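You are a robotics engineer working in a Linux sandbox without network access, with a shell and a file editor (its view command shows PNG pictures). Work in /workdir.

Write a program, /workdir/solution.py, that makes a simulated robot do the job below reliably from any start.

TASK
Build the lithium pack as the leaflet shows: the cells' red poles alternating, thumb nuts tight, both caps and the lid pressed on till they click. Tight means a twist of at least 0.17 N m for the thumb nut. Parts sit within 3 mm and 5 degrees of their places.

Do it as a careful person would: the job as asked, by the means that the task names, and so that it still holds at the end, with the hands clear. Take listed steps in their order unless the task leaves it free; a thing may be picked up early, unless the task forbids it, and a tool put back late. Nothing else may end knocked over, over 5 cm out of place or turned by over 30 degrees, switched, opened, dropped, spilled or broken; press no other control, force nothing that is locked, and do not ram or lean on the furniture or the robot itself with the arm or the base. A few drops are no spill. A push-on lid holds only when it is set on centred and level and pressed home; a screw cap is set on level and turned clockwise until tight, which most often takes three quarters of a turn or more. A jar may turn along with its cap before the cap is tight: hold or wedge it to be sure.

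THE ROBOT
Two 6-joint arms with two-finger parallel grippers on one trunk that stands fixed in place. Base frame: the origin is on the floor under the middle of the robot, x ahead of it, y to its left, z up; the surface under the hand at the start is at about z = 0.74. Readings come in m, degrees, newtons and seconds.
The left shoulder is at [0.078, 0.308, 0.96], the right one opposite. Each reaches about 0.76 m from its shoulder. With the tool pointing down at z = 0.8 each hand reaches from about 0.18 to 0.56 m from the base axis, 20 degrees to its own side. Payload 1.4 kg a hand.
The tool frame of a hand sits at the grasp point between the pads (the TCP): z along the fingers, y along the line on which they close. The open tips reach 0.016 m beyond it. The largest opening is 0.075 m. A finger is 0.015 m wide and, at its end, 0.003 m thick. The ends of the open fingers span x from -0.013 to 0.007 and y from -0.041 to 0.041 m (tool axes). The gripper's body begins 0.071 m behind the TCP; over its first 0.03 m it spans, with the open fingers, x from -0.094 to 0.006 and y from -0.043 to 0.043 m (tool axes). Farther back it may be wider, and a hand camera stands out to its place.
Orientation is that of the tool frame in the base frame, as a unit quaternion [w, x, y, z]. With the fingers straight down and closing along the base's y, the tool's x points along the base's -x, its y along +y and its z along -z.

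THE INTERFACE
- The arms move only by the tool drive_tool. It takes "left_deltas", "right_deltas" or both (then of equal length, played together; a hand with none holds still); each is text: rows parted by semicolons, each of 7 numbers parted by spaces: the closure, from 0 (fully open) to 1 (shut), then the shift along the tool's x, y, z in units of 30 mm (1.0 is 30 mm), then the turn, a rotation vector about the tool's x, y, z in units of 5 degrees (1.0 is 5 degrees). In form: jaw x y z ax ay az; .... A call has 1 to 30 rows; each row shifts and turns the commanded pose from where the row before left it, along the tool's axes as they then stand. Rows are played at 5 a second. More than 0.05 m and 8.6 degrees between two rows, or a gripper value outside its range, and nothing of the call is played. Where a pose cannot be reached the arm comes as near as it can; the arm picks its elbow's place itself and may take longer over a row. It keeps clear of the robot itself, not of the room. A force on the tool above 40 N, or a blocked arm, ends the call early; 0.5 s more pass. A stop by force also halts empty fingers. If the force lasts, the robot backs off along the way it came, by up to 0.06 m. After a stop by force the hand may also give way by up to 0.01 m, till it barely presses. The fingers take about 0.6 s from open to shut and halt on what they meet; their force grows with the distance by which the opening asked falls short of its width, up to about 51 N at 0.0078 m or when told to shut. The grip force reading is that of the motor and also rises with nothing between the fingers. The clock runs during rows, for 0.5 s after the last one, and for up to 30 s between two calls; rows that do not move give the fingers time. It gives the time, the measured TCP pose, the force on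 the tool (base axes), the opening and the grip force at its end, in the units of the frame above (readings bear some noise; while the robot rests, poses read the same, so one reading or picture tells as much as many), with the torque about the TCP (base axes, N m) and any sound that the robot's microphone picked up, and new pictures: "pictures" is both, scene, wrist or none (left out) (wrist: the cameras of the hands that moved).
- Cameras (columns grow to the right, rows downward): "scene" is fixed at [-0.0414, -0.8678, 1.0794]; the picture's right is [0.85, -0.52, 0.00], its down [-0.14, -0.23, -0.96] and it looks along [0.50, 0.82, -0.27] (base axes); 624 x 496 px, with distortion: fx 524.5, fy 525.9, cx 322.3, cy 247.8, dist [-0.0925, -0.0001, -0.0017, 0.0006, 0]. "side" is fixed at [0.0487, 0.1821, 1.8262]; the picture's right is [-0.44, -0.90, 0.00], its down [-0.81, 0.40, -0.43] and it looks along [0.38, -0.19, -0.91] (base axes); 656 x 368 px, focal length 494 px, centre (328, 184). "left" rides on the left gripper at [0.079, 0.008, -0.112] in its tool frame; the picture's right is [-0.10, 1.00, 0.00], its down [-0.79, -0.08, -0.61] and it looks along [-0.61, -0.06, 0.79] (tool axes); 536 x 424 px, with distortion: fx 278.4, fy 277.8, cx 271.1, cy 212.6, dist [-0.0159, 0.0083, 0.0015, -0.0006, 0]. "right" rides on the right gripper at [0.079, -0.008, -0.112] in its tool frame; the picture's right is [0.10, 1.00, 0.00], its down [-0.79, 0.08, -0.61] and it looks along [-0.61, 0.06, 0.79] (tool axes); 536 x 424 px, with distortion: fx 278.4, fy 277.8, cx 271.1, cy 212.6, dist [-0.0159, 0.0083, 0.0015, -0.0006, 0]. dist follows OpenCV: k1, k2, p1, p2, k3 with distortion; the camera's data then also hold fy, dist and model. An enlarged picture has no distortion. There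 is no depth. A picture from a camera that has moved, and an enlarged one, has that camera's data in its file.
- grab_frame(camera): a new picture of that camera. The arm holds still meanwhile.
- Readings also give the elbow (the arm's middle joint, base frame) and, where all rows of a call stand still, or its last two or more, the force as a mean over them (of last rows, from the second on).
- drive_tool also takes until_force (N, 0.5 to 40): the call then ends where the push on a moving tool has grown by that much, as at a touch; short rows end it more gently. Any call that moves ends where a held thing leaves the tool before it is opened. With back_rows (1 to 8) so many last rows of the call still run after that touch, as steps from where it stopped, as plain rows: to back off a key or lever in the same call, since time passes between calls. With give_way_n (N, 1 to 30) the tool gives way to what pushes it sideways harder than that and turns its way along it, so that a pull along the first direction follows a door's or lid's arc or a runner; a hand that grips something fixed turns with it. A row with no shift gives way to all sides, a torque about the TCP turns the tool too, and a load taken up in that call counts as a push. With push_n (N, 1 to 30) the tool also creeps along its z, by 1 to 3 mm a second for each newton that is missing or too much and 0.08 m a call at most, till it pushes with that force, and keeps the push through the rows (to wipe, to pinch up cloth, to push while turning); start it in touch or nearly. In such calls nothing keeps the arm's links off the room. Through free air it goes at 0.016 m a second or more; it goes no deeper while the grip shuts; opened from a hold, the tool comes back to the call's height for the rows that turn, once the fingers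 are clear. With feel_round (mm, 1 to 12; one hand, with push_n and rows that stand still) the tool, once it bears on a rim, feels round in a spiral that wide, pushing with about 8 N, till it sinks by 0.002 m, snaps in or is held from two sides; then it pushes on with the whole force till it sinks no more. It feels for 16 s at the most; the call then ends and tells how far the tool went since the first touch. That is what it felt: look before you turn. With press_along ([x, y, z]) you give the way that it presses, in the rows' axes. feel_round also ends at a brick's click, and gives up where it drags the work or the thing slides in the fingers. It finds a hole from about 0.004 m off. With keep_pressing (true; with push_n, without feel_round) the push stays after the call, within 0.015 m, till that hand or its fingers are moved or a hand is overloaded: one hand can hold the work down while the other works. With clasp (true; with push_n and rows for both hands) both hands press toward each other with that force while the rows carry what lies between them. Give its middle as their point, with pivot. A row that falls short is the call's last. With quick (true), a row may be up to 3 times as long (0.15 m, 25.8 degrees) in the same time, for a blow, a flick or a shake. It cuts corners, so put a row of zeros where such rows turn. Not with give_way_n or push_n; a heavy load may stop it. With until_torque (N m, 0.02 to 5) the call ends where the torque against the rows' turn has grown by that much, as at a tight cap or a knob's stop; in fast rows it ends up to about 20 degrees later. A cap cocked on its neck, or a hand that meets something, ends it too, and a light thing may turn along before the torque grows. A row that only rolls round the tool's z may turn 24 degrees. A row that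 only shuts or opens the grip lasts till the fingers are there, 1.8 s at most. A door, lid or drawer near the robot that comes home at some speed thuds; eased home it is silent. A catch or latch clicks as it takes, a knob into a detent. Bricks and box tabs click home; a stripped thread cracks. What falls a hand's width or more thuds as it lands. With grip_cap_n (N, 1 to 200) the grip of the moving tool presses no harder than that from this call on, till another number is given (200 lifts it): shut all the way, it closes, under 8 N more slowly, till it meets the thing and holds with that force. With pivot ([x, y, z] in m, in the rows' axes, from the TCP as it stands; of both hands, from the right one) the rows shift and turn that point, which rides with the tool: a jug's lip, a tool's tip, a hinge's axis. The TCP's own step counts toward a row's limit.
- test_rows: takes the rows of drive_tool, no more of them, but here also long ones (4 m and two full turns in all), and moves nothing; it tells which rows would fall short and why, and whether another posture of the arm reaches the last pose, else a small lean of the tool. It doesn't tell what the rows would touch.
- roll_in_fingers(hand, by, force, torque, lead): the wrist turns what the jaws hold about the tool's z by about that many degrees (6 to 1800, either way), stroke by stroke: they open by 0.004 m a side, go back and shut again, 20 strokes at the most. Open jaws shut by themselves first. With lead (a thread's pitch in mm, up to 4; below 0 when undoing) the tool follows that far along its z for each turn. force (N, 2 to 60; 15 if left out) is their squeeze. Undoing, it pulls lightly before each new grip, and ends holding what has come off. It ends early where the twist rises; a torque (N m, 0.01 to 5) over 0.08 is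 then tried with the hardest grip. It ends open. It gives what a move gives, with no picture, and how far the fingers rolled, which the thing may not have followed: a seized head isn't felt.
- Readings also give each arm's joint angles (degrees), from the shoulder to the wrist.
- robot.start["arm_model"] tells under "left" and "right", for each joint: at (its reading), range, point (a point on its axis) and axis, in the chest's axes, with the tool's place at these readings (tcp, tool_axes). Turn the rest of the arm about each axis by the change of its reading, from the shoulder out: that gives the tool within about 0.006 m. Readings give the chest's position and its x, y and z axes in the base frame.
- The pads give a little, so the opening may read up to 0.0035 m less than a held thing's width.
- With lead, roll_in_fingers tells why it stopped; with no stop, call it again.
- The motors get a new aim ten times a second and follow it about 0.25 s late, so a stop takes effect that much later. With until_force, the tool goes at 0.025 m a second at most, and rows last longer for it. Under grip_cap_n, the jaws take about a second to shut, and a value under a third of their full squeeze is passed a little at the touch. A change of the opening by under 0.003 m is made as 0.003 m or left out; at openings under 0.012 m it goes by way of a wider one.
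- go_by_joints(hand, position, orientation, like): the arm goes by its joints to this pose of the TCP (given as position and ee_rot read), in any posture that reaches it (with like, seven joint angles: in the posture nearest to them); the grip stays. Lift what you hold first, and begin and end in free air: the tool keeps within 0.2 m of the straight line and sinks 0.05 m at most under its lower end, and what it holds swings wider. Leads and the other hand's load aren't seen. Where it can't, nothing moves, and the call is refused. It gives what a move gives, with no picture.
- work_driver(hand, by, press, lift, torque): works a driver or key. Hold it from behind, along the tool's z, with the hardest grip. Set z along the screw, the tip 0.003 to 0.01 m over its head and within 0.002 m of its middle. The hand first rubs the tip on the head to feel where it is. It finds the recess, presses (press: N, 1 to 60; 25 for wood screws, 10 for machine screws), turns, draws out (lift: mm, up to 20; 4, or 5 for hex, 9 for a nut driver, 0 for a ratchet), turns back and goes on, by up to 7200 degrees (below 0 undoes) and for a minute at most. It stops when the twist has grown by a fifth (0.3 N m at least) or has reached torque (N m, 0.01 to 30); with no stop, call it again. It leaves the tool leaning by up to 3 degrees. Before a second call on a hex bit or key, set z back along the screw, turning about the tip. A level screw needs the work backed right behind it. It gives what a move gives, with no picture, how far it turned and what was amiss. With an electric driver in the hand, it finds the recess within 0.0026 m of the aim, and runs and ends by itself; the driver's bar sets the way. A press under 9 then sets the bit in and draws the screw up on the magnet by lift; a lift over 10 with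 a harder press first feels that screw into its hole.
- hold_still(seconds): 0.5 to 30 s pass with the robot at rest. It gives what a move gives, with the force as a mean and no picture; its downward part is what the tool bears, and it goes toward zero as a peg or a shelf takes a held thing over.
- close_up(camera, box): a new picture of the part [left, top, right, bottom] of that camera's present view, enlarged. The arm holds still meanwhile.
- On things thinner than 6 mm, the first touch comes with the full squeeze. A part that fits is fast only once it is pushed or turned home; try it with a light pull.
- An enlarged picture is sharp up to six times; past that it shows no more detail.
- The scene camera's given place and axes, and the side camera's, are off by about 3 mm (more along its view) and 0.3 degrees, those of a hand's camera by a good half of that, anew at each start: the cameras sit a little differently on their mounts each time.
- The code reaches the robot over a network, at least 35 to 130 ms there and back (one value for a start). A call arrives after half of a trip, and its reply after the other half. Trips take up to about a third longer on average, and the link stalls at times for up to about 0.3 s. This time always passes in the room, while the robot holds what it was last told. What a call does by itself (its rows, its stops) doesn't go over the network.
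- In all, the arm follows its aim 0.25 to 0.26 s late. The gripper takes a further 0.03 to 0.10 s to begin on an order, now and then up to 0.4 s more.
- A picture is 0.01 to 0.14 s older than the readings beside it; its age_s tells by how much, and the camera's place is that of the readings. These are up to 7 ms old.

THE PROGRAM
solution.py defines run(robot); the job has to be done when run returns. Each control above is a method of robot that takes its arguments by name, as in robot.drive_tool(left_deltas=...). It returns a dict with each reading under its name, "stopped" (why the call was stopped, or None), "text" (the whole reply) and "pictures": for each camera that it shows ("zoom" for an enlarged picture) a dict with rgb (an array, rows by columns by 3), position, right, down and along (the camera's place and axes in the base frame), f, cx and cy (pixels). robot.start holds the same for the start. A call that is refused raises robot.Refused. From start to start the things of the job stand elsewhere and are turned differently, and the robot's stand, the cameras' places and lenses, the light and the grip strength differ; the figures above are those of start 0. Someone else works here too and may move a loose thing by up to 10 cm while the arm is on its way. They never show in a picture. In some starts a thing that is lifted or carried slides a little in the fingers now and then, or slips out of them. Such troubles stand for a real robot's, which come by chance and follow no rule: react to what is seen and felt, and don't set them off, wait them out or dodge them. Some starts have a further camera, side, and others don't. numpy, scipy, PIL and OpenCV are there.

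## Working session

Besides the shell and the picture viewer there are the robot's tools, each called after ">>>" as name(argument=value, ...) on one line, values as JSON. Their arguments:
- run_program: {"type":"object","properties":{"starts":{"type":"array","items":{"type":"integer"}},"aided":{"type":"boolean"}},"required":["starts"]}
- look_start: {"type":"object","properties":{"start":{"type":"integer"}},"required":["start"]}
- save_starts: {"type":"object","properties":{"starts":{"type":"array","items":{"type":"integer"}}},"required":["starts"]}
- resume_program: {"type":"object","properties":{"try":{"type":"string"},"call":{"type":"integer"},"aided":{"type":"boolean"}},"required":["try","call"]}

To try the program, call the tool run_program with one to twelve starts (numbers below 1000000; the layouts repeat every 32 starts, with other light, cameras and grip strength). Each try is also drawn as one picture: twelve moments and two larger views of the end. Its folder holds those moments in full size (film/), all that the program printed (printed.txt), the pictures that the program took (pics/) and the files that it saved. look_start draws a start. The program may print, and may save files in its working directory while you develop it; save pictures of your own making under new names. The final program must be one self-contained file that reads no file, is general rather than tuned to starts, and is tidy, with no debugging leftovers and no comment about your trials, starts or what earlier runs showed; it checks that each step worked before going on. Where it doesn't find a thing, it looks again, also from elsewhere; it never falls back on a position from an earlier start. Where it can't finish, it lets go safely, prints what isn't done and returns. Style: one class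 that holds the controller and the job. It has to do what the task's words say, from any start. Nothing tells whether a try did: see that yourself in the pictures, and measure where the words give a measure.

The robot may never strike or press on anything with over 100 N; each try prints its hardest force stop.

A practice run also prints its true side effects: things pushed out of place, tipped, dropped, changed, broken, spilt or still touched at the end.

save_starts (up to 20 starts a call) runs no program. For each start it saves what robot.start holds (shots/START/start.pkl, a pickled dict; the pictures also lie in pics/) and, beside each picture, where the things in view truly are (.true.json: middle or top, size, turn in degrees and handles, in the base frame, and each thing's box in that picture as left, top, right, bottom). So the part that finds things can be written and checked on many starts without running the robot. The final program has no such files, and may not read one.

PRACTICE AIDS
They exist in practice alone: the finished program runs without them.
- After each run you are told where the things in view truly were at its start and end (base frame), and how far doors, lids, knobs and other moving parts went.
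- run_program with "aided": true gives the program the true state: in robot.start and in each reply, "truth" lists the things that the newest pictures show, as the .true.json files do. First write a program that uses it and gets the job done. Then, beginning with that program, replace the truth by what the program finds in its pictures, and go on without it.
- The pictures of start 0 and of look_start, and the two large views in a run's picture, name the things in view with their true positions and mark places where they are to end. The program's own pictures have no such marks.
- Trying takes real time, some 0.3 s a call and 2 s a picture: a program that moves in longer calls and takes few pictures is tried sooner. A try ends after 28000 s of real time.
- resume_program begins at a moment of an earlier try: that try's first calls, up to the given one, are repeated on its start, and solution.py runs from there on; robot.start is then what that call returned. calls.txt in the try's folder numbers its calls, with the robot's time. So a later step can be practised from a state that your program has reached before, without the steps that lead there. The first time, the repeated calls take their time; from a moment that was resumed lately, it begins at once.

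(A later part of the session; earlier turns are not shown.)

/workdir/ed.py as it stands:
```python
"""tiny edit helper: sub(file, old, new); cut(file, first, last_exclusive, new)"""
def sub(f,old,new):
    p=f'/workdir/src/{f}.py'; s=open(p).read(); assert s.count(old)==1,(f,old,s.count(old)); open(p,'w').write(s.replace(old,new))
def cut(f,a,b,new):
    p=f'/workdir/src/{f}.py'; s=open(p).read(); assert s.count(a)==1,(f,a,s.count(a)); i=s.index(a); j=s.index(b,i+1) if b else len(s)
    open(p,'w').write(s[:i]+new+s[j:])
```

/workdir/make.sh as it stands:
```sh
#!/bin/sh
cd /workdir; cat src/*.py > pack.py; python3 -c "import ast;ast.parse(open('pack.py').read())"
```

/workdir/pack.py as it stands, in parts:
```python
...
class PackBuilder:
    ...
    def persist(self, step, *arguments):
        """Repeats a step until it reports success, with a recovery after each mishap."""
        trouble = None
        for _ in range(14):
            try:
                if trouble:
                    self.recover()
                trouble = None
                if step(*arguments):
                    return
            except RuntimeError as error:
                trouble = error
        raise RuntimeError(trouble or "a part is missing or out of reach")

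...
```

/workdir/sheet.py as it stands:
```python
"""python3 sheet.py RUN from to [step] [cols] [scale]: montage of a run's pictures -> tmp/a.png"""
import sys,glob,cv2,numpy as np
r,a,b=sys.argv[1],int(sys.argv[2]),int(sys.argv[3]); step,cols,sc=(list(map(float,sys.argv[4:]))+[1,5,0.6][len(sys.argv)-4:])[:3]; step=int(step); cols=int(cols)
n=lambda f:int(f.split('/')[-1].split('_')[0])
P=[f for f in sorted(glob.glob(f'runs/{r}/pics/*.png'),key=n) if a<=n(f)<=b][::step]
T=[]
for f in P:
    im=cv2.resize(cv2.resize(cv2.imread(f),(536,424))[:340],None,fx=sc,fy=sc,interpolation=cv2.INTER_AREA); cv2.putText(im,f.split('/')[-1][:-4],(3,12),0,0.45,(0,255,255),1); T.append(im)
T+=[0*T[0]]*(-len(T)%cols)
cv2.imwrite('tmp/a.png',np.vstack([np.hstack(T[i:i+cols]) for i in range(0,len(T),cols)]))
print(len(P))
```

View /workdir/tmp/a.png

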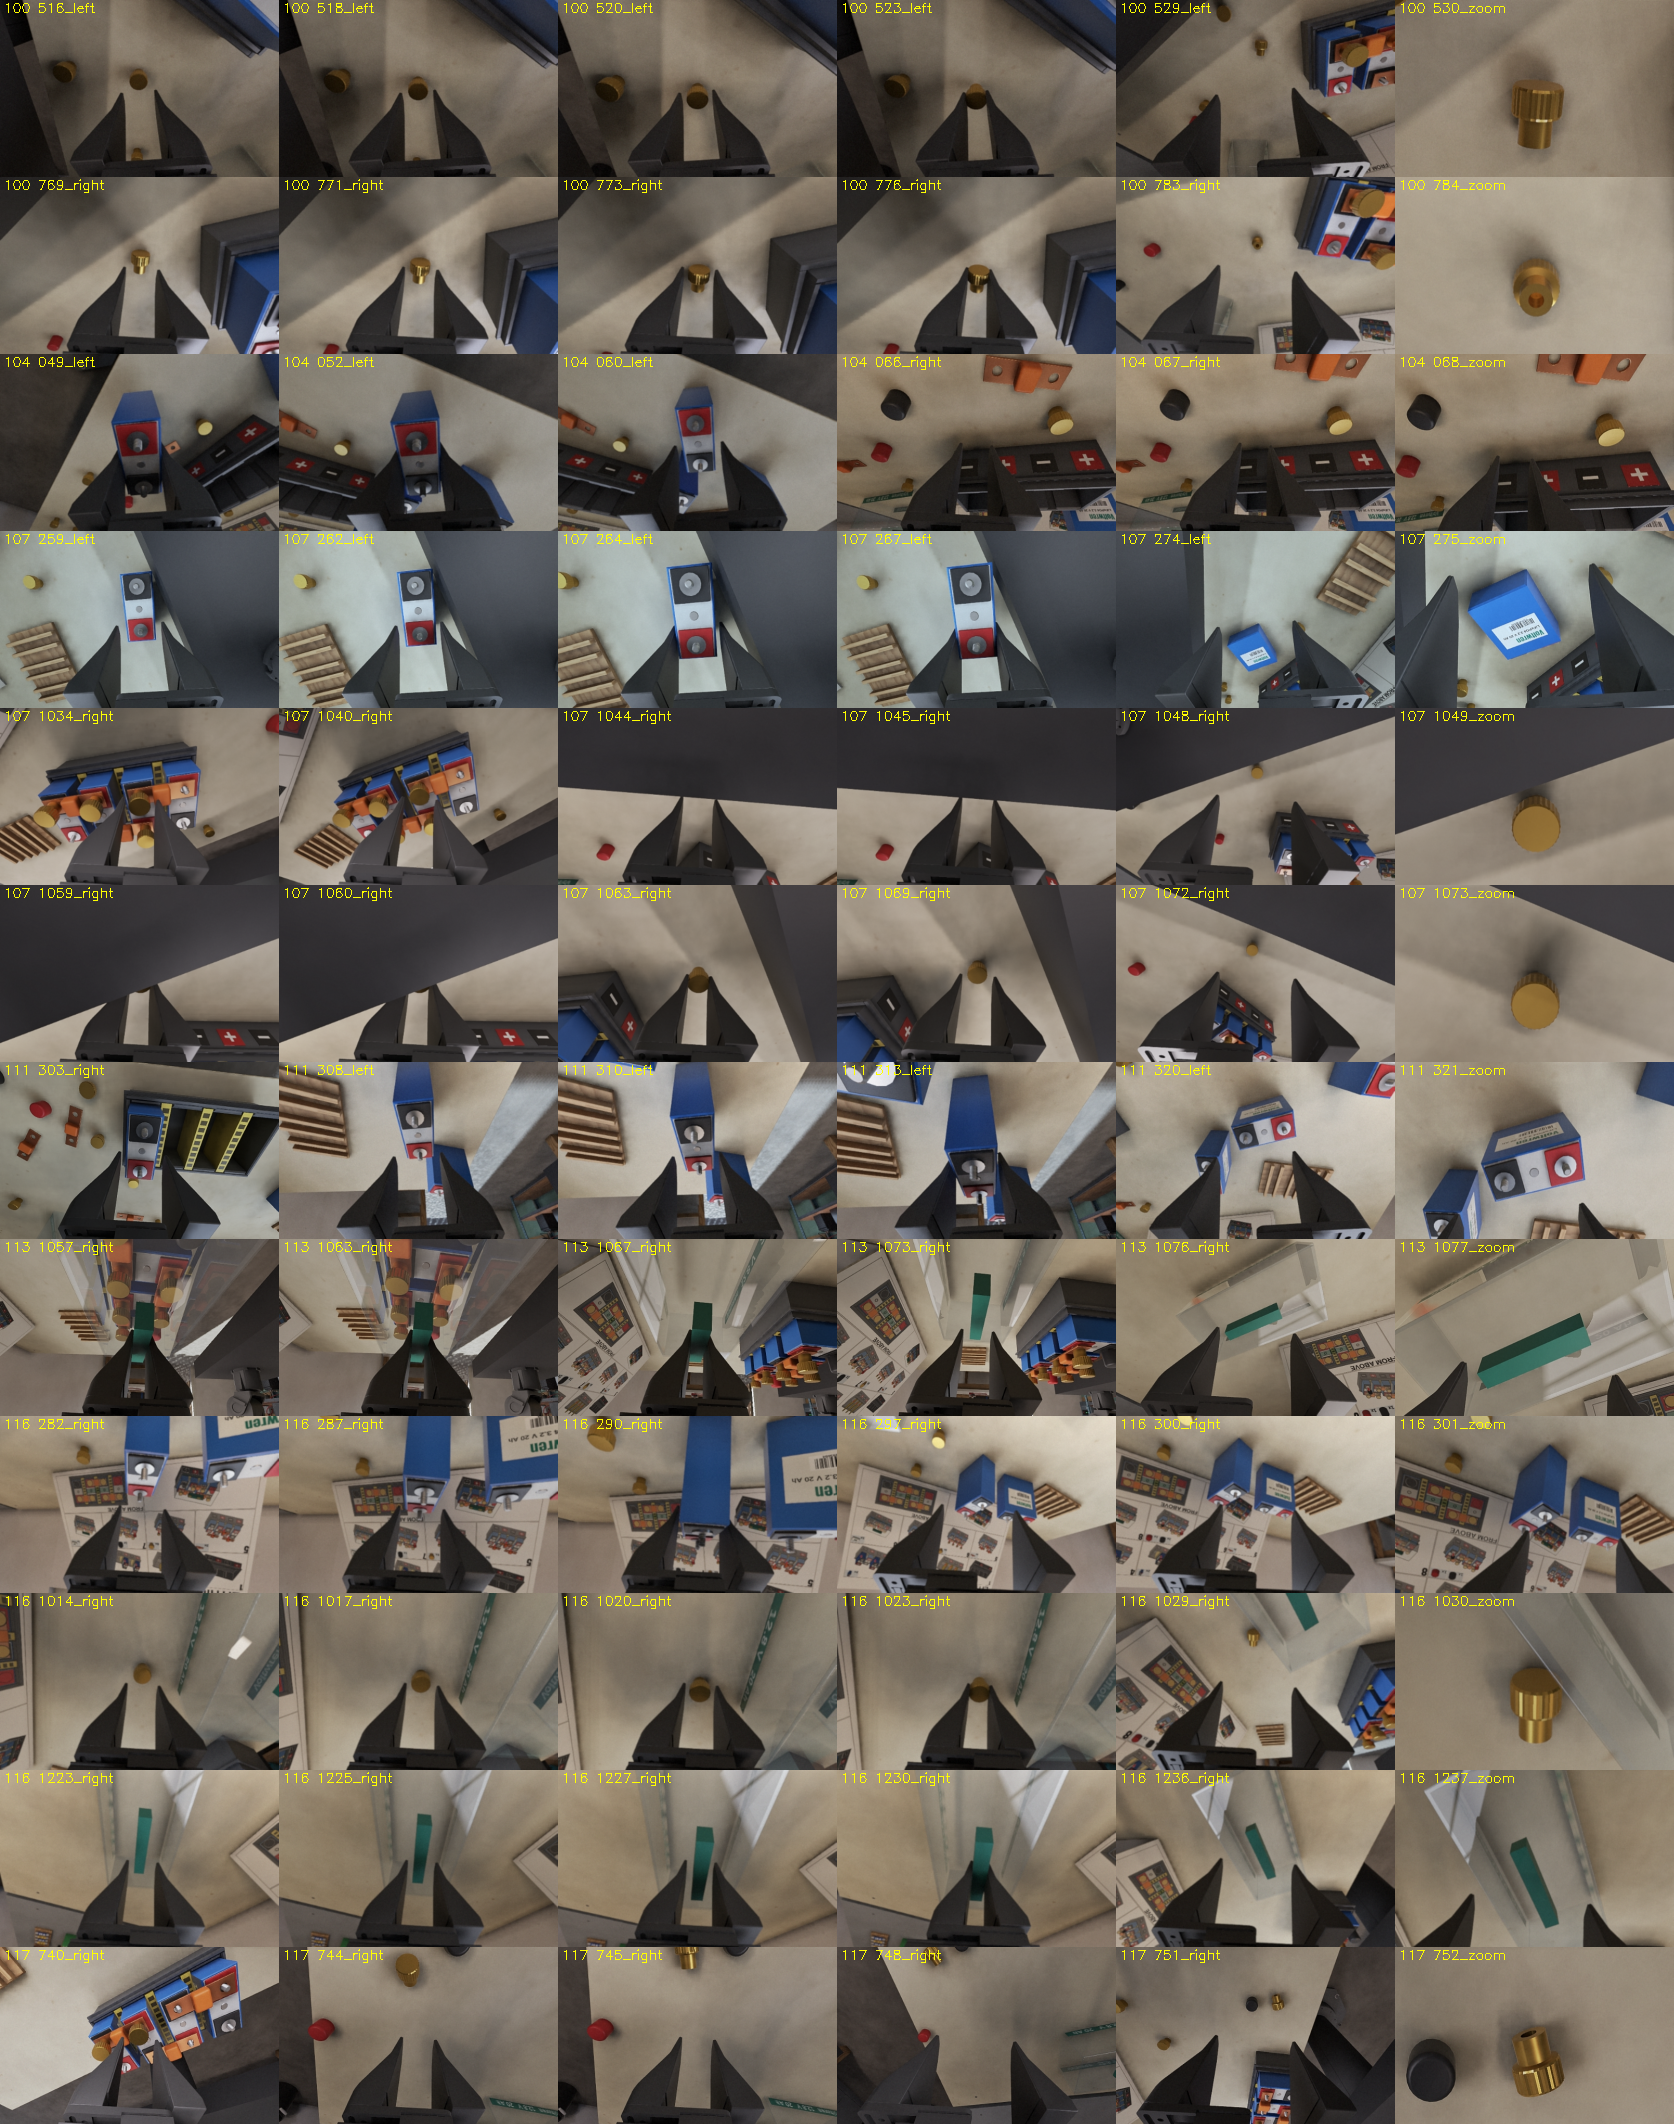

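```bash
cd /workdir && python3 sheet.py 040_start113 960 1130 1 7 0.45; sed -n 935,1010p runs/040_start113/calls.txt | awk '{printf "%s:%s:%s ",$1,$2,substr($4,1,2)}'
```

```text
43
935:1496.5:dr 936:1497.3:dr 937:1497.4:gr 938:1499.5:dr 939:1500.3:dr 940:1501.5:dr 941:1502.9:dr 942:1504.3:dr 943:1505.5:dr 944:1505.6:gr 945:1507.2:dr 946:1512.3:dr 947:1512.4:gr 948:1513.5:dr 949:1514.3:dr 950:1514.4:gr 951:1515.7:dr 952:1516.5:dr 953:1517.4:dr 954:1517.5:gr 955:1518.6:dr 956:1520.2:dr 957:1520.3:gr 958:1526.8:dr 959:1526.9:gr 960:1529.4:dr 961:1530.2:dr 962:1531.0:dr 963:1531.8:dr 964:1532.6:dr 965:1532.7:gr 966:1533.8:dr 967:1534.6:dr 968:1535.4:dr 969:1536.2:dr 970:1537.0:dr 971:1537.1:gr 972:1538.2:dr 973:1539.0:dr 974:1539.9:dr 975:1540.0:gr 976:1541.0:dr 977:1541.8:dr 978:1542.6:dr 979:1542.7:gr 980:1544.8:dr 981:1546.0:dr 982:1546.2:gr 983:1547.2:dr 984:1548.0:dr 985:1548.8:dr 986:1549.6:dr 987:1549.7:gr 988:1550.8:dr 989:1551.6:dr 990:1552.4:dr 991:1553.2:dr 992:1554.1:dr 993:1554.2:gr 994:1555.3:dr 995:1556.1:dr 996:1556.2:gr 997:1557.3:dr 998:1558.2:dr 999:1559.0:dr 1000:1559.8:dr 1001:1560.6:dr 1002:1560.7:gr 1003:1561.9:dr 1004:1569.7:dr 1005:1570.5:dr 1006:1570.6:gr 1007:1572.1:dr 1008:1573.3:dr 1009:1574.1:dr 1010:1575.1:dr 
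```

View /workdir/tmp/a.png

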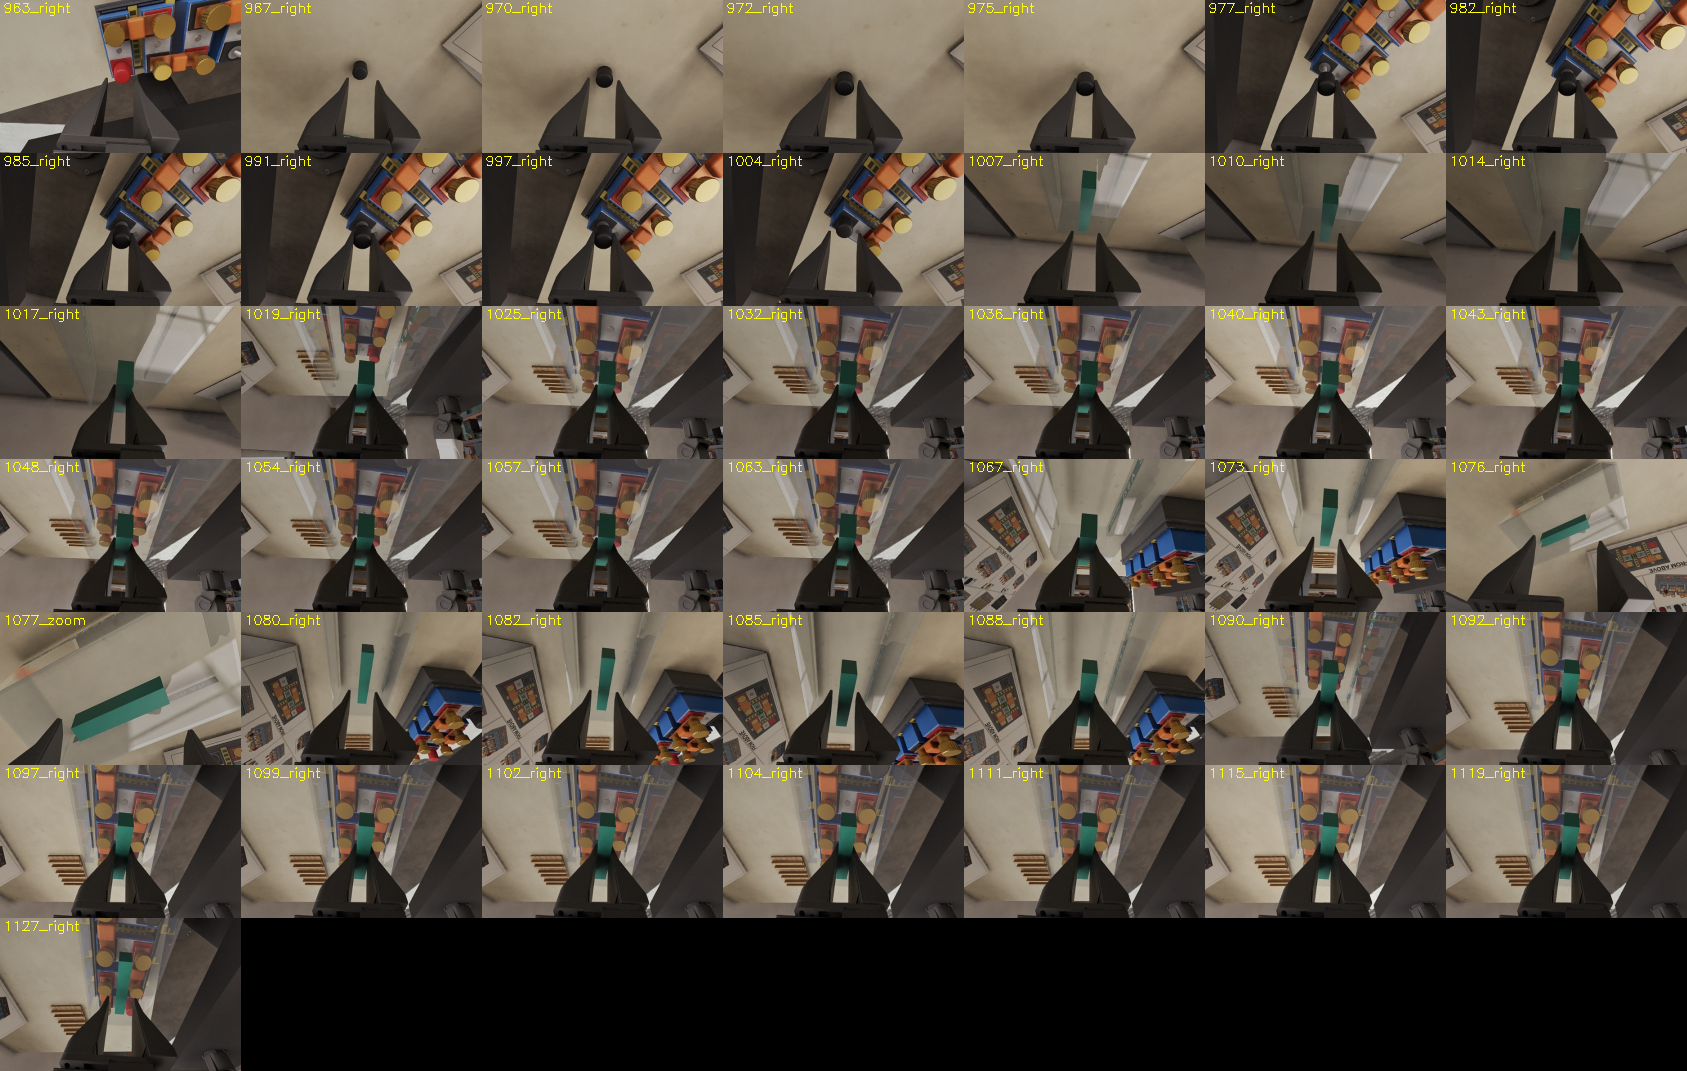

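```bash
cd /workdir && python3 - <<'E'
from ed import *
sub('80_job','for _ in range(14):\n            try:','for _ in range(24):\n            try:')
E
./make.sh; cat dev_solution.py; cp dev_solution.py solution.py
```

```text
import sys; sys.path.insert(0,'/workdir')
import devrun
def run(robot):
    b=devrun.start(robot); devrun.guarded(b,b.build)
```

>>> run_program(starts=[128,133,135,142,152,153,154,155,156,157,158,159])

```text
start 128: the program ran to its end; ended at 1636 s after 1065 calls; force stops 0; side effects: none; picture: runs/041_start128/film.png
truly, at the start (base frame, m): cell case middle [0.519, -0.096, 0.774], turned -17.0 degrees; lithium cell middle [0.313, 0.438, 0.798], turned 137.0 degrees; lithium cell middle [0.318, 0.1, 0.798], turned 85.0 degrees; lithium cell middle [0.332, 0.303, 0.798], turned 111.0 degrees; lithium cell middle [0.652, 0.307, 0.798], turned -144.0 degrees; air spacer middle [0.462, 0.273, 0.779], turned -89.0 degrees; air spacer middle [0.463, 0.218, 0.779], turned -89.0 degrees; air spacer middle [0.465, 0.163, 0.779], turned -89.0 degrees; bus bar middle [0.314, -0.076, 0.747], turned -120.0 degrees; bus bar middle [0.366, -0.344, 0.747], turned -146.0 degrees; bus bar middle [0.457, -0.279, 0.747], turned 169.0 degrees; thumb nut middle [0.483, 0.092, 0.752], turned 167.0 degrees; thumb nut middle [0.467, -0.342, 0.752], turned 57.0 degrees; thumb nut middle [0.293, -0.362, 0.752], turned 134.0 degrees; thumb nut middle [0.375, 0.0, 0.752], turned 110.0 degrees; thumb nut middle [0.289, -0.212, 0.752], turned -7.0 degrees
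truly, at the end (base frame, m): cell case middle [0.339, -0.048, 0.774], turned -85.0 degrees; lithium cell middle [0.341, -0.074, 0.803], turned -85.0 degrees; lithium cell middle [0.337, -0.023, 0.803], turned 95.0 degrees; lithium cell middle [0.332, 0.026, 0.803], turned -85.0 degrees; lithium cell middle [0.346, -0.122, 0.803], turned 95.0 degrees; air spacer middle [0.344, -0.098, 0.776], turned 95.0 degrees; air spacer middle [0.334, 0.001, 0.776], turned -85.0 degrees; air spacer middle [0.339, -0.048, 0.776], turned -85.0 degrees; bus bar middle [0.314, -0.05, 0.857], turned -85.0 degrees; bus bar middle [0.359, 0.004, 0.857], turned -84.0 degrees; bus bar middle [0.368, -0.096, 0.857], turned -84.0 degrees; thumb nut middle [0.366, -0.071, 0.864], turned -89.0 degrees; thumb nut middle [0.316, -0.075, 0.864], turned -130.0 degrees; thumb nut middle [0.357, 0.029, 0.864], turned 78.0 degrees; thumb nut middle [0.312, -0.026, 0.864], turned 131.0 degrees; thumb nut middle [0.371, -0.12, 0.864], turned -119.0 degrees

start 133: the program ran to its end; ended at 1700 s after 1178 calls; force stops 0; side effects: none; picture: runs/041_start133/film.png
truly, at the start (base frame, m): cell case middle [0.55, -0.065, 0.774], turned 81.0 degrees; lithium cell middle [0.368, 0.01, 0.798], turned -133.0 degrees; lithium cell middle [0.376, 0.119, 0.798], turned 175.0 degrees; lithium cell middle [0.553, 0.365, 0.798], turned 60.0 degrees; lithium cell middle [0.483, 0.255, 0.798], turned 30.0 degrees; air spacer middle [0.698, 0.24, 0.779], turned -106.0 degrees; air spacer middle [0.684, 0.187, 0.779], turned -106.0 degrees; air spacer middle [0.669, 0.134, 0.779], turned -106.0 degrees; bus bar middle [0.357, -0.219, 0.747], turned -133.0 degrees; bus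 bar middle [0.352, -0.107, 0.747], turned 140.0 degrees; bus bar middle [0.362, -0.519, 0.747], turned 42.0 degrees; thumb nut middle [0.485, -0.379, 0.752], turned 116.0 degrees; thumb nut middle [0.438, -0.068, 0.752], turned -70.0 degrees; thumb nut middle [0.407, -0.311, 0.752], turned 123.0 degrees; thumb nut middle [0.622, -0.207, 0.752], turned 54.0 degrees; thumb nut middle [0.338, -0.341, 0.752], turned -139.0 degrees
truly, at the end (base frame, m): cell case middle [0.373, -0.052, 0.774], turned 88.0 degrees; lithium cell middle [0.376, 0.023, 0.803], turned -92.0 degrees; lithium cell middle [0.369, -0.126, 0.803], turned 88.0 degrees; lithium cell middle [0.374, -0.027, 0.803], turned 88.0 degrees; lithium cell middle [0.372, -0.076, 0.803], turned -92.0 degrees; air spacer middle [0.373, -0.051, 0.776], turned -92.0 degrees; air spacer middle [0.375, -0.002, 0.776], turned -93.0 degrees; air spacer middle [0.37, -0.102, 0.776], turned 88.0 degrees; bus bar middle [0.35, -0.001, 0.857], turned -92.0 degrees; bus bar middle [0.397, -0.052, 0.857], turned 88.0 degrees; bus bar middle [0.345, -0.099, 0.857], turned 87.0 degrees; thumb nut middle [0.345, -0.126, 0.864], turned -112.0 degrees; thumb nut middle [0.349, -0.026, 0.864], turned -46.0 degrees; thumb nut middle [0.347, -0.076, 0.864], turned -96.0 degrees; thumb nut middle [0.351, 0.024, 0.864], turned -56.0 degrees; thumb nut middle [0.397, -0.078, 0.864], turned -16.0 degrees

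start 135: the program ran to its end; ended at 1574 s after 1005 calls; force stops 0; side effects: none; picture: runs/041_start135/film.png
truly, at the start (base frame, m): cell case middle [0.513, -0.045, 0.774], turned -8.0 degrees; lithium cell middle [0.327, 0.13, 0.798], turned 41.0 degrees; lithium cell middle [0.463, 0.106, 0.798], turned -127.0 degrees; lithium cell middle [0.382, 0.237, 0.798], turned -113.0 degrees; lithium cell middle [0.408, 0.492, 0.798], turned -135.0 degrees; air spacer middle [0.517, 0.317, 0.779], turned -79.0 degrees; air spacer middle [0.527, 0.263, 0.779], turned -79.0 degrees; air spacer middle [0.537, 0.209, 0.779], turned -79.0 degrees; bus bar middle [0.314, -0.213, 0.747], turned 89.0 degrees; bus bar middle [0.596, -0.191, 0.747], turned -104.0 degrees; bus bar middle [0.302, -0.317, 0.747], turned -103.0 degrees; thumb nut middle [0.393, -0.375, 0.752], turned -161.0 degrees; thumb nut middle [0.304, 0.012, 0.752], turned 11.0 degrees; thumb nut middle [0.377, -0.087, 0.752], turned -97.0 degrees; thumb nut middle [0.361, -0.304, 0.752], turned 121.0 degrees; thumb nut middle [0.373, -0.449, 0.752], turned -79.0 degrees
truly, at the end (base frame, m): cell case middle [0.335, -0.047, 0.774], turned -84.0 degrees; lithium cell middle [0.337, -0.073, 0.803], turned -84.0 degrees; lithium cell middle [0.343, -0.122, 0.803], turned 96.0 degrees; lithium cell middle [0.332, -0.023, 0.803], turned 96.0 degrees; lithium cell middle [0.327, 0.027, 0.803], turned -84.0 degrees; air spacer middle [0.33, 0.002, 0.776], turned -84.0 degrees; air spacer middle [0.334, -0.047, 0.776], turned -84.0 degrees; air spacer middle [0.34, -0.098, 0.776], turned -84.0 degrees; bus bar middle [0.355, 0.005, 0.857], turned 96.0 degrees; bus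 bar middle [0.364, -0.095, 0.857], turned -83.0 degrees; bus bar middle [0.309, -0.051, 0.857], turned -84.0 degrees; thumb nut middle [0.312, -0.075, 0.864], turned 15.0 degrees; thumb nut middle [0.351, 0.03, 0.864], turned -22.0 degrees; thumb nut middle [0.362, -0.07, 0.864], turned -100.0 degrees; thumb nut middle [0.357, -0.02, 0.864], turned -42.0 degrees; thumb nut middle [0.307, -0.025, 0.864], turned 58.0 degrees

start 142: the program ran to its end; ended at 1510 s after 968 calls; force stops 0; side effects: none; picture: runs/041_start142/film.png
truly, at the start (base frame, m): cell case middle [0.472, 0.033, 0.774], turned 115.0 degrees; lithium cell middle [0.441, 0.443, 0.798], turned 0.0 degrees; lithium cell middle [0.262, 0.43, 0.798], turned -146.0 degrees; lithium cell middle [0.365, 0.24, 0.798], turned 62.0 degrees; lithium cell middle [0.335, 0.138, 0.798], turned 162.0 degrees; air spacer middle [0.495, 0.328, 0.779], turned -79.0 degrees; air spacer middle [0.505, 0.274, 0.779], turned -79.0 degrees; air spacer middle [0.516, 0.22, 0.779], turned -79.0 degrees; bus bar middle [0.403, -0.347, 0.747], turned -125.0 degrees; bus bar middle [0.341, -0.137, 0.747], turned -16.0 degrees; bus bar middle [0.268, -0.422, 0.747], turned 83.0 degrees; thumb nut middle [0.25, -0.184, 0.752], turned 144.0 degrees; thumb nut middle [0.559, -0.113, 0.752], turned 85.0 degrees; thumb nut middle [0.579, -0.17, 0.752], turned -9.0 degrees; thumb nut middle [0.393, -0.266, 0.752], turned 20.0 degrees; thumb nut middle [0.434, -0.189, 0.752], turned -32.0 degrees
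truly, at the end (base frame, m): cell case middle [0.337, 0.018, 0.774], turned 115.0 degrees; lithium cell middle [0.368, -0.05, 0.803], turned 115.0 degrees; lithium cell middle [0.326, 0.04, 0.803], turned 115.0 degrees; lithium cell middle [0.305, 0.086, 0.803], turned -65.0 degrees; lithium cell middle [0.347, -0.005, 0.803], turned -65.0 degrees; air spacer middle [0.337, 0.018, 0.776], turned 115.0 degrees; air spacer middle [0.358, -0.027, 0.776], turned 115.0 degrees; air spacer middle [0.315, 0.063, 0.776], turned 115.0 degrees; bus bar middle [0.335, -0.039, 0.857], turned -65.0 degrees; bus bar middle [0.293, 0.051, 0.857], turned 116.0 degrees; bus bar middle [0.359, 0.028, 0.857], turned 114.0 degrees; thumb nut middle [0.37, 0.006, 0.864], turned -65.0 degrees; thumb nut middle [0.304, 0.03, 0.864], turned 40.0 degrees; thumb nut middle [0.282, 0.076, 0.864], turned -54.0 degrees; thumb nut middle [0.349, 0.052, 0.864], turned -178.0 degrees; thumb nut middle [0.346, -0.06, 0.864], turned 121.0 degrees

start 152: the program ran to its end; ended at 1647 s after 1090 calls; force stops 0; side effects: none; picture: runs/041_start152/film.png
truly, at the start (base frame, m): cell case middle [0.476, 0.045, 0.774], turned 88.0 degrees; lithium cell middle [0.421, 0.445, 0.798], turned 65.0 degrees; lithium cell middle [0.605, 0.09, 0.798], turned 108.0 degrees; lithium cell middle [0.362, 0.17, 0.798], turned 7.0 degrees; lithium cell middle [0.366, 0.274, 0.798], turned -75.0 degrees; air spacer middle [0.588, 0.367, 0.779], turned -117.0 degrees; air spacer middle [0.563, 0.318, 0.779], turned -117.0 degrees; air spacer middle [0.538, 0.269, 0.779], turned -117.0 degrees; bus bar middle [0.34, -0.137, 0.747], turned -170.0 degrees; bus bar middle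 [0.441, -0.44, 0.747], turned -179.0 degrees; bus bar middle [0.528, -0.554, 0.747], turned -37.0 degrees; thumb nut middle [0.59, -0.088, 0.752], turned 6.0 degrees; thumb nut middle [0.382, 0.097, 0.752], turned 0.0 degrees; thumb nut middle [0.493, -0.36, 0.752], turned 127.0 degrees; thumb nut middle [0.428, -0.225, 0.752], turned 5.0 degrees; thumb nut middle [0.418, -0.089, 0.752], turned -154.0 degrees
truly, at the end (base frame, m): cell case middle [0.372, 0.059, 0.774], turned 89.0 degrees; lithium cell middle [0.371, -0.015, 0.803], turned 89.0 degrees; lithium cell middle [0.373, 0.135, 0.803], turned -91.0 degrees; lithium cell middle [0.372, 0.084, 0.803], turned 89.0 degrees; lithium cell middle [0.371, 0.035, 0.803], turned -91.0 degrees; air spacer middle [0.373, 0.109, 0.776], turned -91.0 degrees; air spacer middle [0.371, 0.059, 0.776], turned -91.0 degrees; air spacer middle [0.37, 0.009, 0.776], turned -91.0 degrees; bus bar middle [0.396, 0.059, 0.857], turned 89.0 degrees; bus bar middle [0.346, 0.011, 0.857], turned -91.0 degrees; bus bar middle [0.347, 0.109, 0.857], turned 89.0 degrees; thumb nut middle [0.349, 0.135, 0.864], turned -155.0 degrees; thumb nut middle [0.396, 0.034, 0.864], turned -24.0 degrees; thumb nut middle [0.348, 0.085, 0.864], turned -178.0 degrees; thumb nut middle [0.397, 0.084, 0.864], turned 61.0 degrees; thumb nut middle [0.346, 0.035, 0.864], turned -102.0 degrees

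start 153: the program ran to its end; ended at 1732 s after 1072 calls; force stops 0; side effects: none; picture: runs/041_start153/film.png
truly, at the start (base frame, m): cell case middle [0.566, -0.066, 0.774], turned 166.0 degrees; lithium cell middle [0.715, 0.398, 0.798], turned -154.0 degrees; lithium cell middle [0.556, 0.085, 0.798], turned -169.0 degrees; lithium cell middle [0.414, 0.503, 0.798], turned 32.0 degrees; lithium cell middle [0.58, 0.424, 0.798], turned 30.0 degrees; air spacer middle [0.465, 0.296, 0.779], turned -95.0 degrees; air spacer middle [0.46, 0.242, 0.779], turned -95.0 degrees; air spacer middle [0.455, 0.187, 0.779], turned -95.0 degrees; bus bar middle [0.438, -0.195, 0.747], turned 42.0 degrees; bus bar middle [0.371, -0.127, 0.747], turned -10.0 degrees; bus bar middle [0.503, -0.277, 0.747], turned -8.0 degrees; thumb nut middle [0.66, -0.238, 0.752], turned -76.0 degrees; thumb nut middle [0.443, 0.1, 0.752], turned 0.0 degrees; thumb nut middle [0.345, 0.045, 0.752], turned 47.0 degrees; thumb nut middle [0.572, -0.478, 0.752], turned 163.0 degrees; thumb nut middle [0.531, -0.226, 0.752], turned 58.0 degrees
truly, at the end (base frame, m): cell case middle [0.387, -0.094, 0.774], turned 106.0 degrees; lithium cell middle [0.366, -0.022, 0.803], turned -74.0 degrees; lithium cell middle [0.394, -0.117, 0.803], turned -74.0 degrees; lithium cell middle [0.408, -0.165, 0.803], turned 107.0 degrees; lithium cell middle [0.38, -0.07, 0.803], turned 106.0 degrees; air spacer middle [0.373, -0.045, 0.776], turned -74.0 degrees; air spacer middle [0.387, -0.094, 0.776], turned 106.0 degrees; air spacer middle [0.401, -0.141, 0.776], turned -73.0 degrees; bus bar middle [0.412, -0.087, 0.857], turned 106.0 degrees; bus bar middle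 [0.348, -0.054, 0.857], turned 107.0 degrees; bus bar middle [0.377, -0.147, 0.857], turned -73.0 degrees; thumb nut middle [0.342, -0.029, 0.864], turned -71.0 degrees; thumb nut middle [0.356, -0.077, 0.864], turned -71.0 degrees; thumb nut middle [0.37, -0.125, 0.864], turned 66.0 degrees; thumb nut middle [0.404, -0.062, 0.864], turned 7.0 degrees; thumb nut middle [0.418, -0.11, 0.864], turned -162.0 degrees

start 154: the program ran to its end; ended at 2026 s after 1220 calls; force stops 0; side effects: none; picture: runs/041_start154/film.png
truly, at the start (base frame, m): cell case middle [0.497, -0.081, 0.774], turned -155.0 degrees; lithium cell middle [0.413, 0.145, 0.798], turned -8.0 degrees; lithium cell middle [0.398, 0.294, 0.798], turned 38.0 degrees; lithium cell middle [0.378, 0.512, 0.798], turned 21.0 degrees; lithium cell middle [0.414, 0.395, 0.798], turned 117.0 degrees; air spacer middle [0.554, 0.278, 0.779], turned -92.0 degrees; air spacer middle [0.552, 0.223, 0.779], turned -92.0 degrees; air spacer middle [0.549, 0.168, 0.779], turned -92.0 degrees; bus bar middle [0.281, -0.118, 0.747], turned -65.0 degrees; bus bar middle [0.387, -0.355, 0.747], turned 72.0 degrees; bus bar middle [0.283, 0.009, 0.747], turned 99.0 degrees; thumb nut middle [0.358, 0.176, 0.752], turned -33.0 degrees; thumb nut middle [0.283, 0.076, 0.752], turned -111.0 degrees; thumb nut middle [0.471, 0.086, 0.752], turned 55.0 degrees; thumb nut middle [0.537, 0.103, 0.752], turned -38.0 degrees; thumb nut middle [0.333, 0.027, 0.752], turned -134.0 degrees
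truly, at the end (base frame, m): cell case middle [0.35, -0.02, 0.774], turned -111.0 degrees; lithium cell middle [0.34, -0.043, 0.803], turned -111.0 degrees; lithium cell middle [0.323, -0.09, 0.803], turned 69.0 degrees; lithium cell middle [0.376, 0.05, 0.803], turned -111.0 degrees; lithium cell middle [0.358, 0.003, 0.803], turned 69.0 degrees; air spacer middle [0.367, 0.027, 0.776], turned -111.0 degrees; air spacer middle [0.35, -0.02, 0.776], turned -111.0 degrees; air spacer middle [0.332, -0.067, 0.776], turned -111.0 degrees; bus bar middle [0.327, -0.01, 0.857], turned 69.0 degrees; bus bar middle [0.389, 0.017, 0.857], turned 69.0 degrees; bus bar middle [0.355, -0.077, 0.857], turned 70.0 degrees; thumb nut middle [0.4, 0.041, 0.864], turned -153.0 degrees; thumb nut middle [0.335, 0.013, 0.864], turned -112.0 degrees; thumb nut middle [0.317, -0.034, 0.864], turned -5.0 degrees; thumb nut middle [0.425, 0.293, 0.752], turned 170.0 degrees; thumb nut middle [0.345, -0.022, 0.851], turned -173.0 degrees
Stopped, as a part is missing or out of reach. Not done: nut at (25, 25), nut at (75, 25), red cap at (-75, -25), black cap at (75, -25), lid at (0, 0)

start 155: the program ran to its end; ended at 1122 s after 696 calls; force stops 0; side effects: none; picture: runs/041_start155/film.png
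truly, at the start (base frame, m): cell case middle [0.466, 0.048, 0.774], turned -174.0 degrees; lithium cell middle [0.271, 0.082, 0.798], turned -68.0 degrees; lithium cell middle [0.324, 0.246, 0.798], turned 107.0 degrees; lithium cell middle [0.432, 0.434, 0.798], turned -144.0 degrees; lithium cell middle [0.276, 0.477, 0.798], turned -62.0 degrees; air spacer middle [0.495, 0.322, 0.779], turned -76.0 degrees; air spacer middle [0.508, 0.268, 0.779], turned -76.0 degrees; air spacer middle [0.521, 0.215, 0.779], turned -76.0 degrees; bus bar middle [0.557, -0.131, 0.747], turned -59.0 degrees; bus bar middle [0.327, -0.502, 0.747], turned 93.0 degrees; bus bar middle [0.477, -0.449, 0.747], turned -21.0 degrees; thumb nut middle [0.35, -0.41, 0.752], turned 29.0 degrees; thumb nut middle [0.471, -0.067, 0.752], turned 50.0 degrees; thumb nut middle [0.257, -0.288, 0.752], turned 20.0 degrees; thumb nut middle [0.428, -0.102, 0.752], turned -94.0 degrees; thumb nut middle [0.271, -0.346, 0.752], turned -135.0 degrees
truly, at the end (base frame, m): cell case middle [0.331, 0.031, 0.774], turned 155.0 degrees; lithium cell middle [0.338, 0.182, 0.798], turned -72.0 degrees; lithium cell middle [0.324, 0.246, 0.798], turned 107.0 degrees; lithium cell middle [0.432, 0.434, 0.798], turned -144.0 degrees; lithium cell middle [0.276, 0.477, 0.798], turned -62.0 degrees; air spacer middle [0.376, 0.01, 0.776], turned 155.0 degrees; air spacer middle [0.309, 0.042, 0.762], turned 77.0 degrees; air spacer middle [0.521, 0.215, 0.779], turned -76.0 degrees; bus bar middle [0.557, -0.131, 0.747], turned -59.0 degrees; bus bar middle [0.327, -0.502, 0.747], turned 93.0 degrees; bus bar middle [0.477, -0.449, 0.747], turned -21.0 degrees; thumb nut middle [0.35, -0.41, 0.752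], turned 29.0 degrees; thumb nut middle [0.471, -0.067, 0.752], turned 50.0 degrees; thumb nut middle [0.257, -0.288, 0.752], turned 20.0 degrees; thumb nut middle [0.428, -0.102, 0.752], turned -94.0 degrees; thumb nut middle [0.271, -0.346, 0.752], turned -135.0 degrees
Stopped, as a part is missing or out of reach. Not done: spacer at (0, 0), spacer at (50, 0), cell at (-75, 0), cell at (25, 0), cell at (-25, 0), cell at (75, 0), bar at (-50, 25), bar at (0, -25), bar at (50, 25), nut at (-75, 25), nut at (-25, 25), nut at (-25, -25), nut at (25, -25), nut at (25, 25), nut at (75, 25), red cap at (-75, -25), black cap at (75, -25), lid at (0, 0)

start 156: the program ran to its end; ended at 1765 s after 1074 calls; force stops 0; side effects: none; picture: runs/041_start156/film.png
truly, at the start (base frame, m): cell case middle [0.419, 0.043, 0.774], turned -176.0 degrees; lithium cell middle [0.332, 0.175, 0.798], turned 75.0 degrees; lithium cell middle [0.248, 0.292, 0.798], turned -105.0 degrees; lithium cell middle [0.317, 0.548, 0.798], turned 77.0 degrees; lithium cell middle [0.284, 0.413, 0.798], turned -110.0 degrees; air spacer middle [0.468, 0.357, 0.779], turned -87.0 degrees; air spacer middle [0.471, 0.303, 0.779], turned -87.0 degrees; air spacer middle [0.473, 0.248, 0.779], turned -87.0 degrees; bus bar middle [0.2, 0.022, 0.747], turned -56.0 degrees; bus bar middle [0.458, -0.062, 0.747], turned -31.0 degrees; bus bar middle [0.245, -0.527, 0.747], turned 155.0 degrees; thumb nut middle [0.285, 0.009, 0.752], turned 157.0 degrees; thumb nut middle [0.454, -0.402, 0.752], turned 137.0 degrees; thumb nut middle [0.504, -0.263, 0.752], turned 116.0 degrees; thumb nut middle [0.215, -0.175, 0.752], turned 25.0 degrees; thumb nut middle [0.303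, -0.309, 0.752], turned 37.0 degrees
truly, at the end (base frame, m): cell case middle [0.302, 0.041, 0.774], turned -178.0 degrees; lithium cell middle [0.226, 0.038, 0.803], turned 2.0 degrees; lithium cell middle [0.276, 0.04, 0.803], turned -178.0 degrees; lithium cell middle [0.326, 0.042, 0.803], turned 2.0 degrees; lithium cell middle [0.377, 0.044, 0.803], turned -178.0 degrees; air spacer middle [0.302, 0.041, 0.776], turned -178.0 degrees; air spacer middle [0.252, 0.039, 0.776], turned -178.0 degrees; air spacer middle [0.352, 0.043, 0.776], turned -178.0 degrees; bus bar middle [0.253, 0.013, 0.857], turned 2.0 degrees; bus bar middle [0.353, 0.018, 0.857], turned 2.0 degrees; bus bar middle [0.3, 0.064, 0.857], turned 2.0 degrees; thumb nut middle [0.326, 0.067, 0.864], turned 59.0 degrees; thumb nut middle [0.328, 0.017, 0.864], turned 176.0 degrees; thumb nut middle [0.276, 0.065, 0.864], turned 169.0 degrees; thumb nut middle [0.228, 0.013, 0.864], turned 67.0 degrees; thumb nut middle [0.378, 0.019, 0.864], turned 56.0 degrees

start 157: the program ran to its end; ended at 1908 s after 1223 calls; force stops 0; side effects: none; picture: runs/041_start157/film.png
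truly, at the start (base frame, m): cell case middle [0.576, 0.053, 0.774], turned -105.0 degrees; lithium cell middle [0.723, -0.089, 0.798], turned -176.0 degrees; lithium cell middle [0.478, 0.29, 0.798], turned 21.0 degrees; lithium cell middle [0.506, 0.396, 0.798], turned 28.0 degrees; lithium cell middle [0.392, 0.228, 0.798], turned -144.0 degrees; air spacer middle [0.702, 0.347, 0.779], turned -85.0 degrees; air spacer middle [0.706, 0.292, 0.779], turned -85.0 degrees; air spacer middle [0.711, 0.237, 0.779], turned -85.0 degrees; bus bar middle [0.417, -0.053, 0.747], turned -110.0 degrees; bus bar middle [0.514, -0.438, 0.747], turned 160.0 degrees; bus bar middle [0.481, -0.156, 0.747], turned -141.0 degrees; thumb nut middle [0.466, -0.247, 0.752], turned 37.0 degrees; thumb nut middle [0.395, 0.126, 0.752], turned 134.0 degrees; thumb nut middle [0.525, -0.254, 0.752], turned 5.0 degrees; thumb nut middle [0.541, -0.349, 0.752], turned 174.0 degrees; thumb nut middle [0.605, -0.145, 0.752], turned -57.0 degrees
truly, at the end (base frame, m): cell case middle [0.414, -0.167, 0.774], turned -90.0 degrees; lithium cell middle [0.415, -0.241, 0.803], turned 90.0 degrees; lithium cell middle [0.415, -0.092, 0.803], turned -90.0 degrees; lithium cell middle [0.415, -0.141, 0.803], turned 90.0 degrees; lithium cell middle [0.415, -0.191, 0.803], turned -90.0 degrees; air spacer middle [0.415, -0.117, 0.776], turned -90.0 degrees; air spacer middle [0.415, -0.167, 0.776], turned 90.0 degrees; air spacer middle [0.415, -0.217, 0.776], turned 90.0 degrees; bus bar middle [0.44, -0.116, 0.857], turned -90.0 degrees; bus bar middle [0.439, -0.216, 0.857], turned -90.0 degrees; bus bar middle [0.391, -0.165, 0.857], turned 90.0 degrees; thumb nut middle [0.389, -0.192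, 0.864], turned 159.0 degrees; thumb nut middle [0.439, -0.192, 0.864], turned -109.0 degrees; thumb nut middle [0.389, -0.142, 0.864], turned 127.0 degrees; thumb nut middle [0.439, -0.092, 0.864], turned -54.0 degrees; thumb nut middle [0.439, -0.242, 0.864], turned -71.0 degrees

start 158: the program ran to its end; ended at 1575 s after 993 calls; force stops 0; side effects: none; picture: runs/041_start158/film.png
truly, at the start (base frame, m): cell case middle [0.534, -0.104, 0.774], turned -87.0 degrees; lithium cell middle [0.361, -0.025, 0.798], turned 140.0 degrees; lithium cell middle [0.352, 0.125, 0.798], turned 163.0 degrees; lithium cell middle [0.623, 0.362, 0.798], turned -149.0 degrees; lithium cell middle [0.398, 0.286, 0.798], turned 19.0 degrees; air spacer middle [0.536, 0.194, 0.779], turned -95.0 degrees; air spacer middle [0.532, 0.139, 0.779], turned -95.0 degrees; air spacer middle [0.528, 0.085, 0.779], turned -95.0 degrees; bus bar middle [0.438, -0.491, 0.747], turned -131.0 degrees; bus bar middle [0.403, -0.176, 0.747], turned -137.0 degrees; bus bar middle [0.464, -0.589, 0.747], turned 86.0 degrees; thumb nut middle [0.437, 0.036, 0.752], turned -57.0 degrees; thumb nut middle [0.363, -0.416, 0.752], turned -144.0 degrees; thumb nut middle [0.65, -0.023, 0.752], turned 65.0 degrees; thumb nut middle [0.436, -0.348, 0.752], turned 17.0 degrees; thumb nut middle [0.539, -0.254, 0.752], turned -110.0 degrees
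truly, at the end (base frame, m): cell case middle [0.407, -0.106, 0.774], turned -87.0 degrees; lithium cell middle [0.408, -0.131, 0.803], turned -87.0 degrees; lithium cell middle [0.403, -0.031, 0.803], turned -87.0 degrees; lithium cell middle [0.411, -0.181, 0.803], turned 93.0 degrees; lithium cell middle [0.405, -0.082, 0.803], turned 93.0 degrees; air spacer middle [0.406, -0.106, 0.776], turned -88.0 degrees; air spacer middle [0.405, -0.056, 0.776], turned -87.0 degrees; air spacer middle [0.409, -0.156, 0.776], turned -87.0 degrees; bus bar middle [0.382, -0.107, 0.857], turned -87.0 degrees; bus bar middle [0.428, -0.056, 0.857], turned 92.0 degrees; bus bar middle [0.434, -0.154, 0.857], turned 93.0 degrees; thumb nut middle [0.383, -0.132, 0.864], turned -156.0 degrees; thumb nut middle [0.43, -0.08, 0.864], turned -3.0 degrees; thumb nut middle [0.435, -0.18, 0.864], turned 50.0 degrees; thumb nut middle [0.428, -0.03, 0.864], turned 177.0 degrees; thumb nut middle [0.38, -0.082, 0.864], turned -132.0 degrees

start 159: the program ran to its end; ended at 1693 s after 1094 calls; force stops 2, the hardest at 40 N; side effects: none; picture: runs/041_start159/film.png
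truly, at the start (base frame, m): cell case middle [0.528, 0.002, 0.774], turned 174.0 degrees; lithium cell middle [0.498, 0.533, 0.798], turned 139.0 degrees; lithium cell middle [0.402, 0.28, 0.798], turned 82.0 degrees; lithium cell middle [0.368, 0.37, 0.798], turned -152.0 degrees; lithium cell middle [0.475, 0.379, 0.798], turned -164.0 degrees; air spacer middle [0.563, 0.274, 0.779], turned -74.0 degrees; air spacer middle [0.577, 0.221, 0.779], turned -74.0 degrees; air spacer middle [0.592, 0.168, 0.779], turned -74.0 degrees; bus bar middle [0.366, -0.355, 0.747], turned 126.0 degrees; bus bar middle [0.464, -0.113, 0.747], turned 5.0 degrees; bus bar middle [0.425, -0.467, 0.747], turned -134.0 degrees; thumb nut middle [0.407, -0.292, 0.752], turned 175.0 degrees; thumb nut middle [0.569, -0.197, 0.752], turned 108.0 degrees; thumb nut middle [0.458, 0.165, 0.752], turned 115.0 degrees; thumb nut middle [0.5, -0.497, 0.752], turned 44.0 degrees; thumb nut middle [0.632, -0.119, 0.752], turned -49.0 degrees
truly, at the end (base frame, m): cell case middle [0.367, 0.043, 0.774], turned 91.0 degrees; lithium cell middle [0.369, -0.033, 0.803], turned 91.0 degrees; lithium cell middle [0.366, 0.117, 0.803], turned -89.0 degrees; lithium cell middle [0.367, 0.068, 0.803], turned 91.0 degrees; lithium cell middle [0.368, 0.018, 0.803], turned -88.0 degrees; air spacer middle [0.368, -0.008, 0.776], turned -89.0 degrees; air spacer middle [0.367, 0.043, 0.776], turned -89.0 degrees; air spacer middle [0.366, 0.092, 0.776], turned -89.0 degrees; bus bar middle [0.391, 0.043, 0.857], turned 91.0 degrees; bus bar middle [0.341, 0.091, 0.857], turned 91.0 degrees; bus bar middle [0.342, -0.009, 0.857], turned -88.0 degrees; thumb nut middle [0.343, 0.017, 0.864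], turned -38.0 degrees; thumb nut middle [0.342, 0.067, 0.864], turned 86.0 degrees; thumb nut middle [0.393, 0.018, 0.864], turned 64.0 degrees; thumb nut middle [0.392, 0.068, 0.864], turned -22.0 degrees; thumb nut middle [0.344, -0.033, 0.864], turned -174.0 degrees
```

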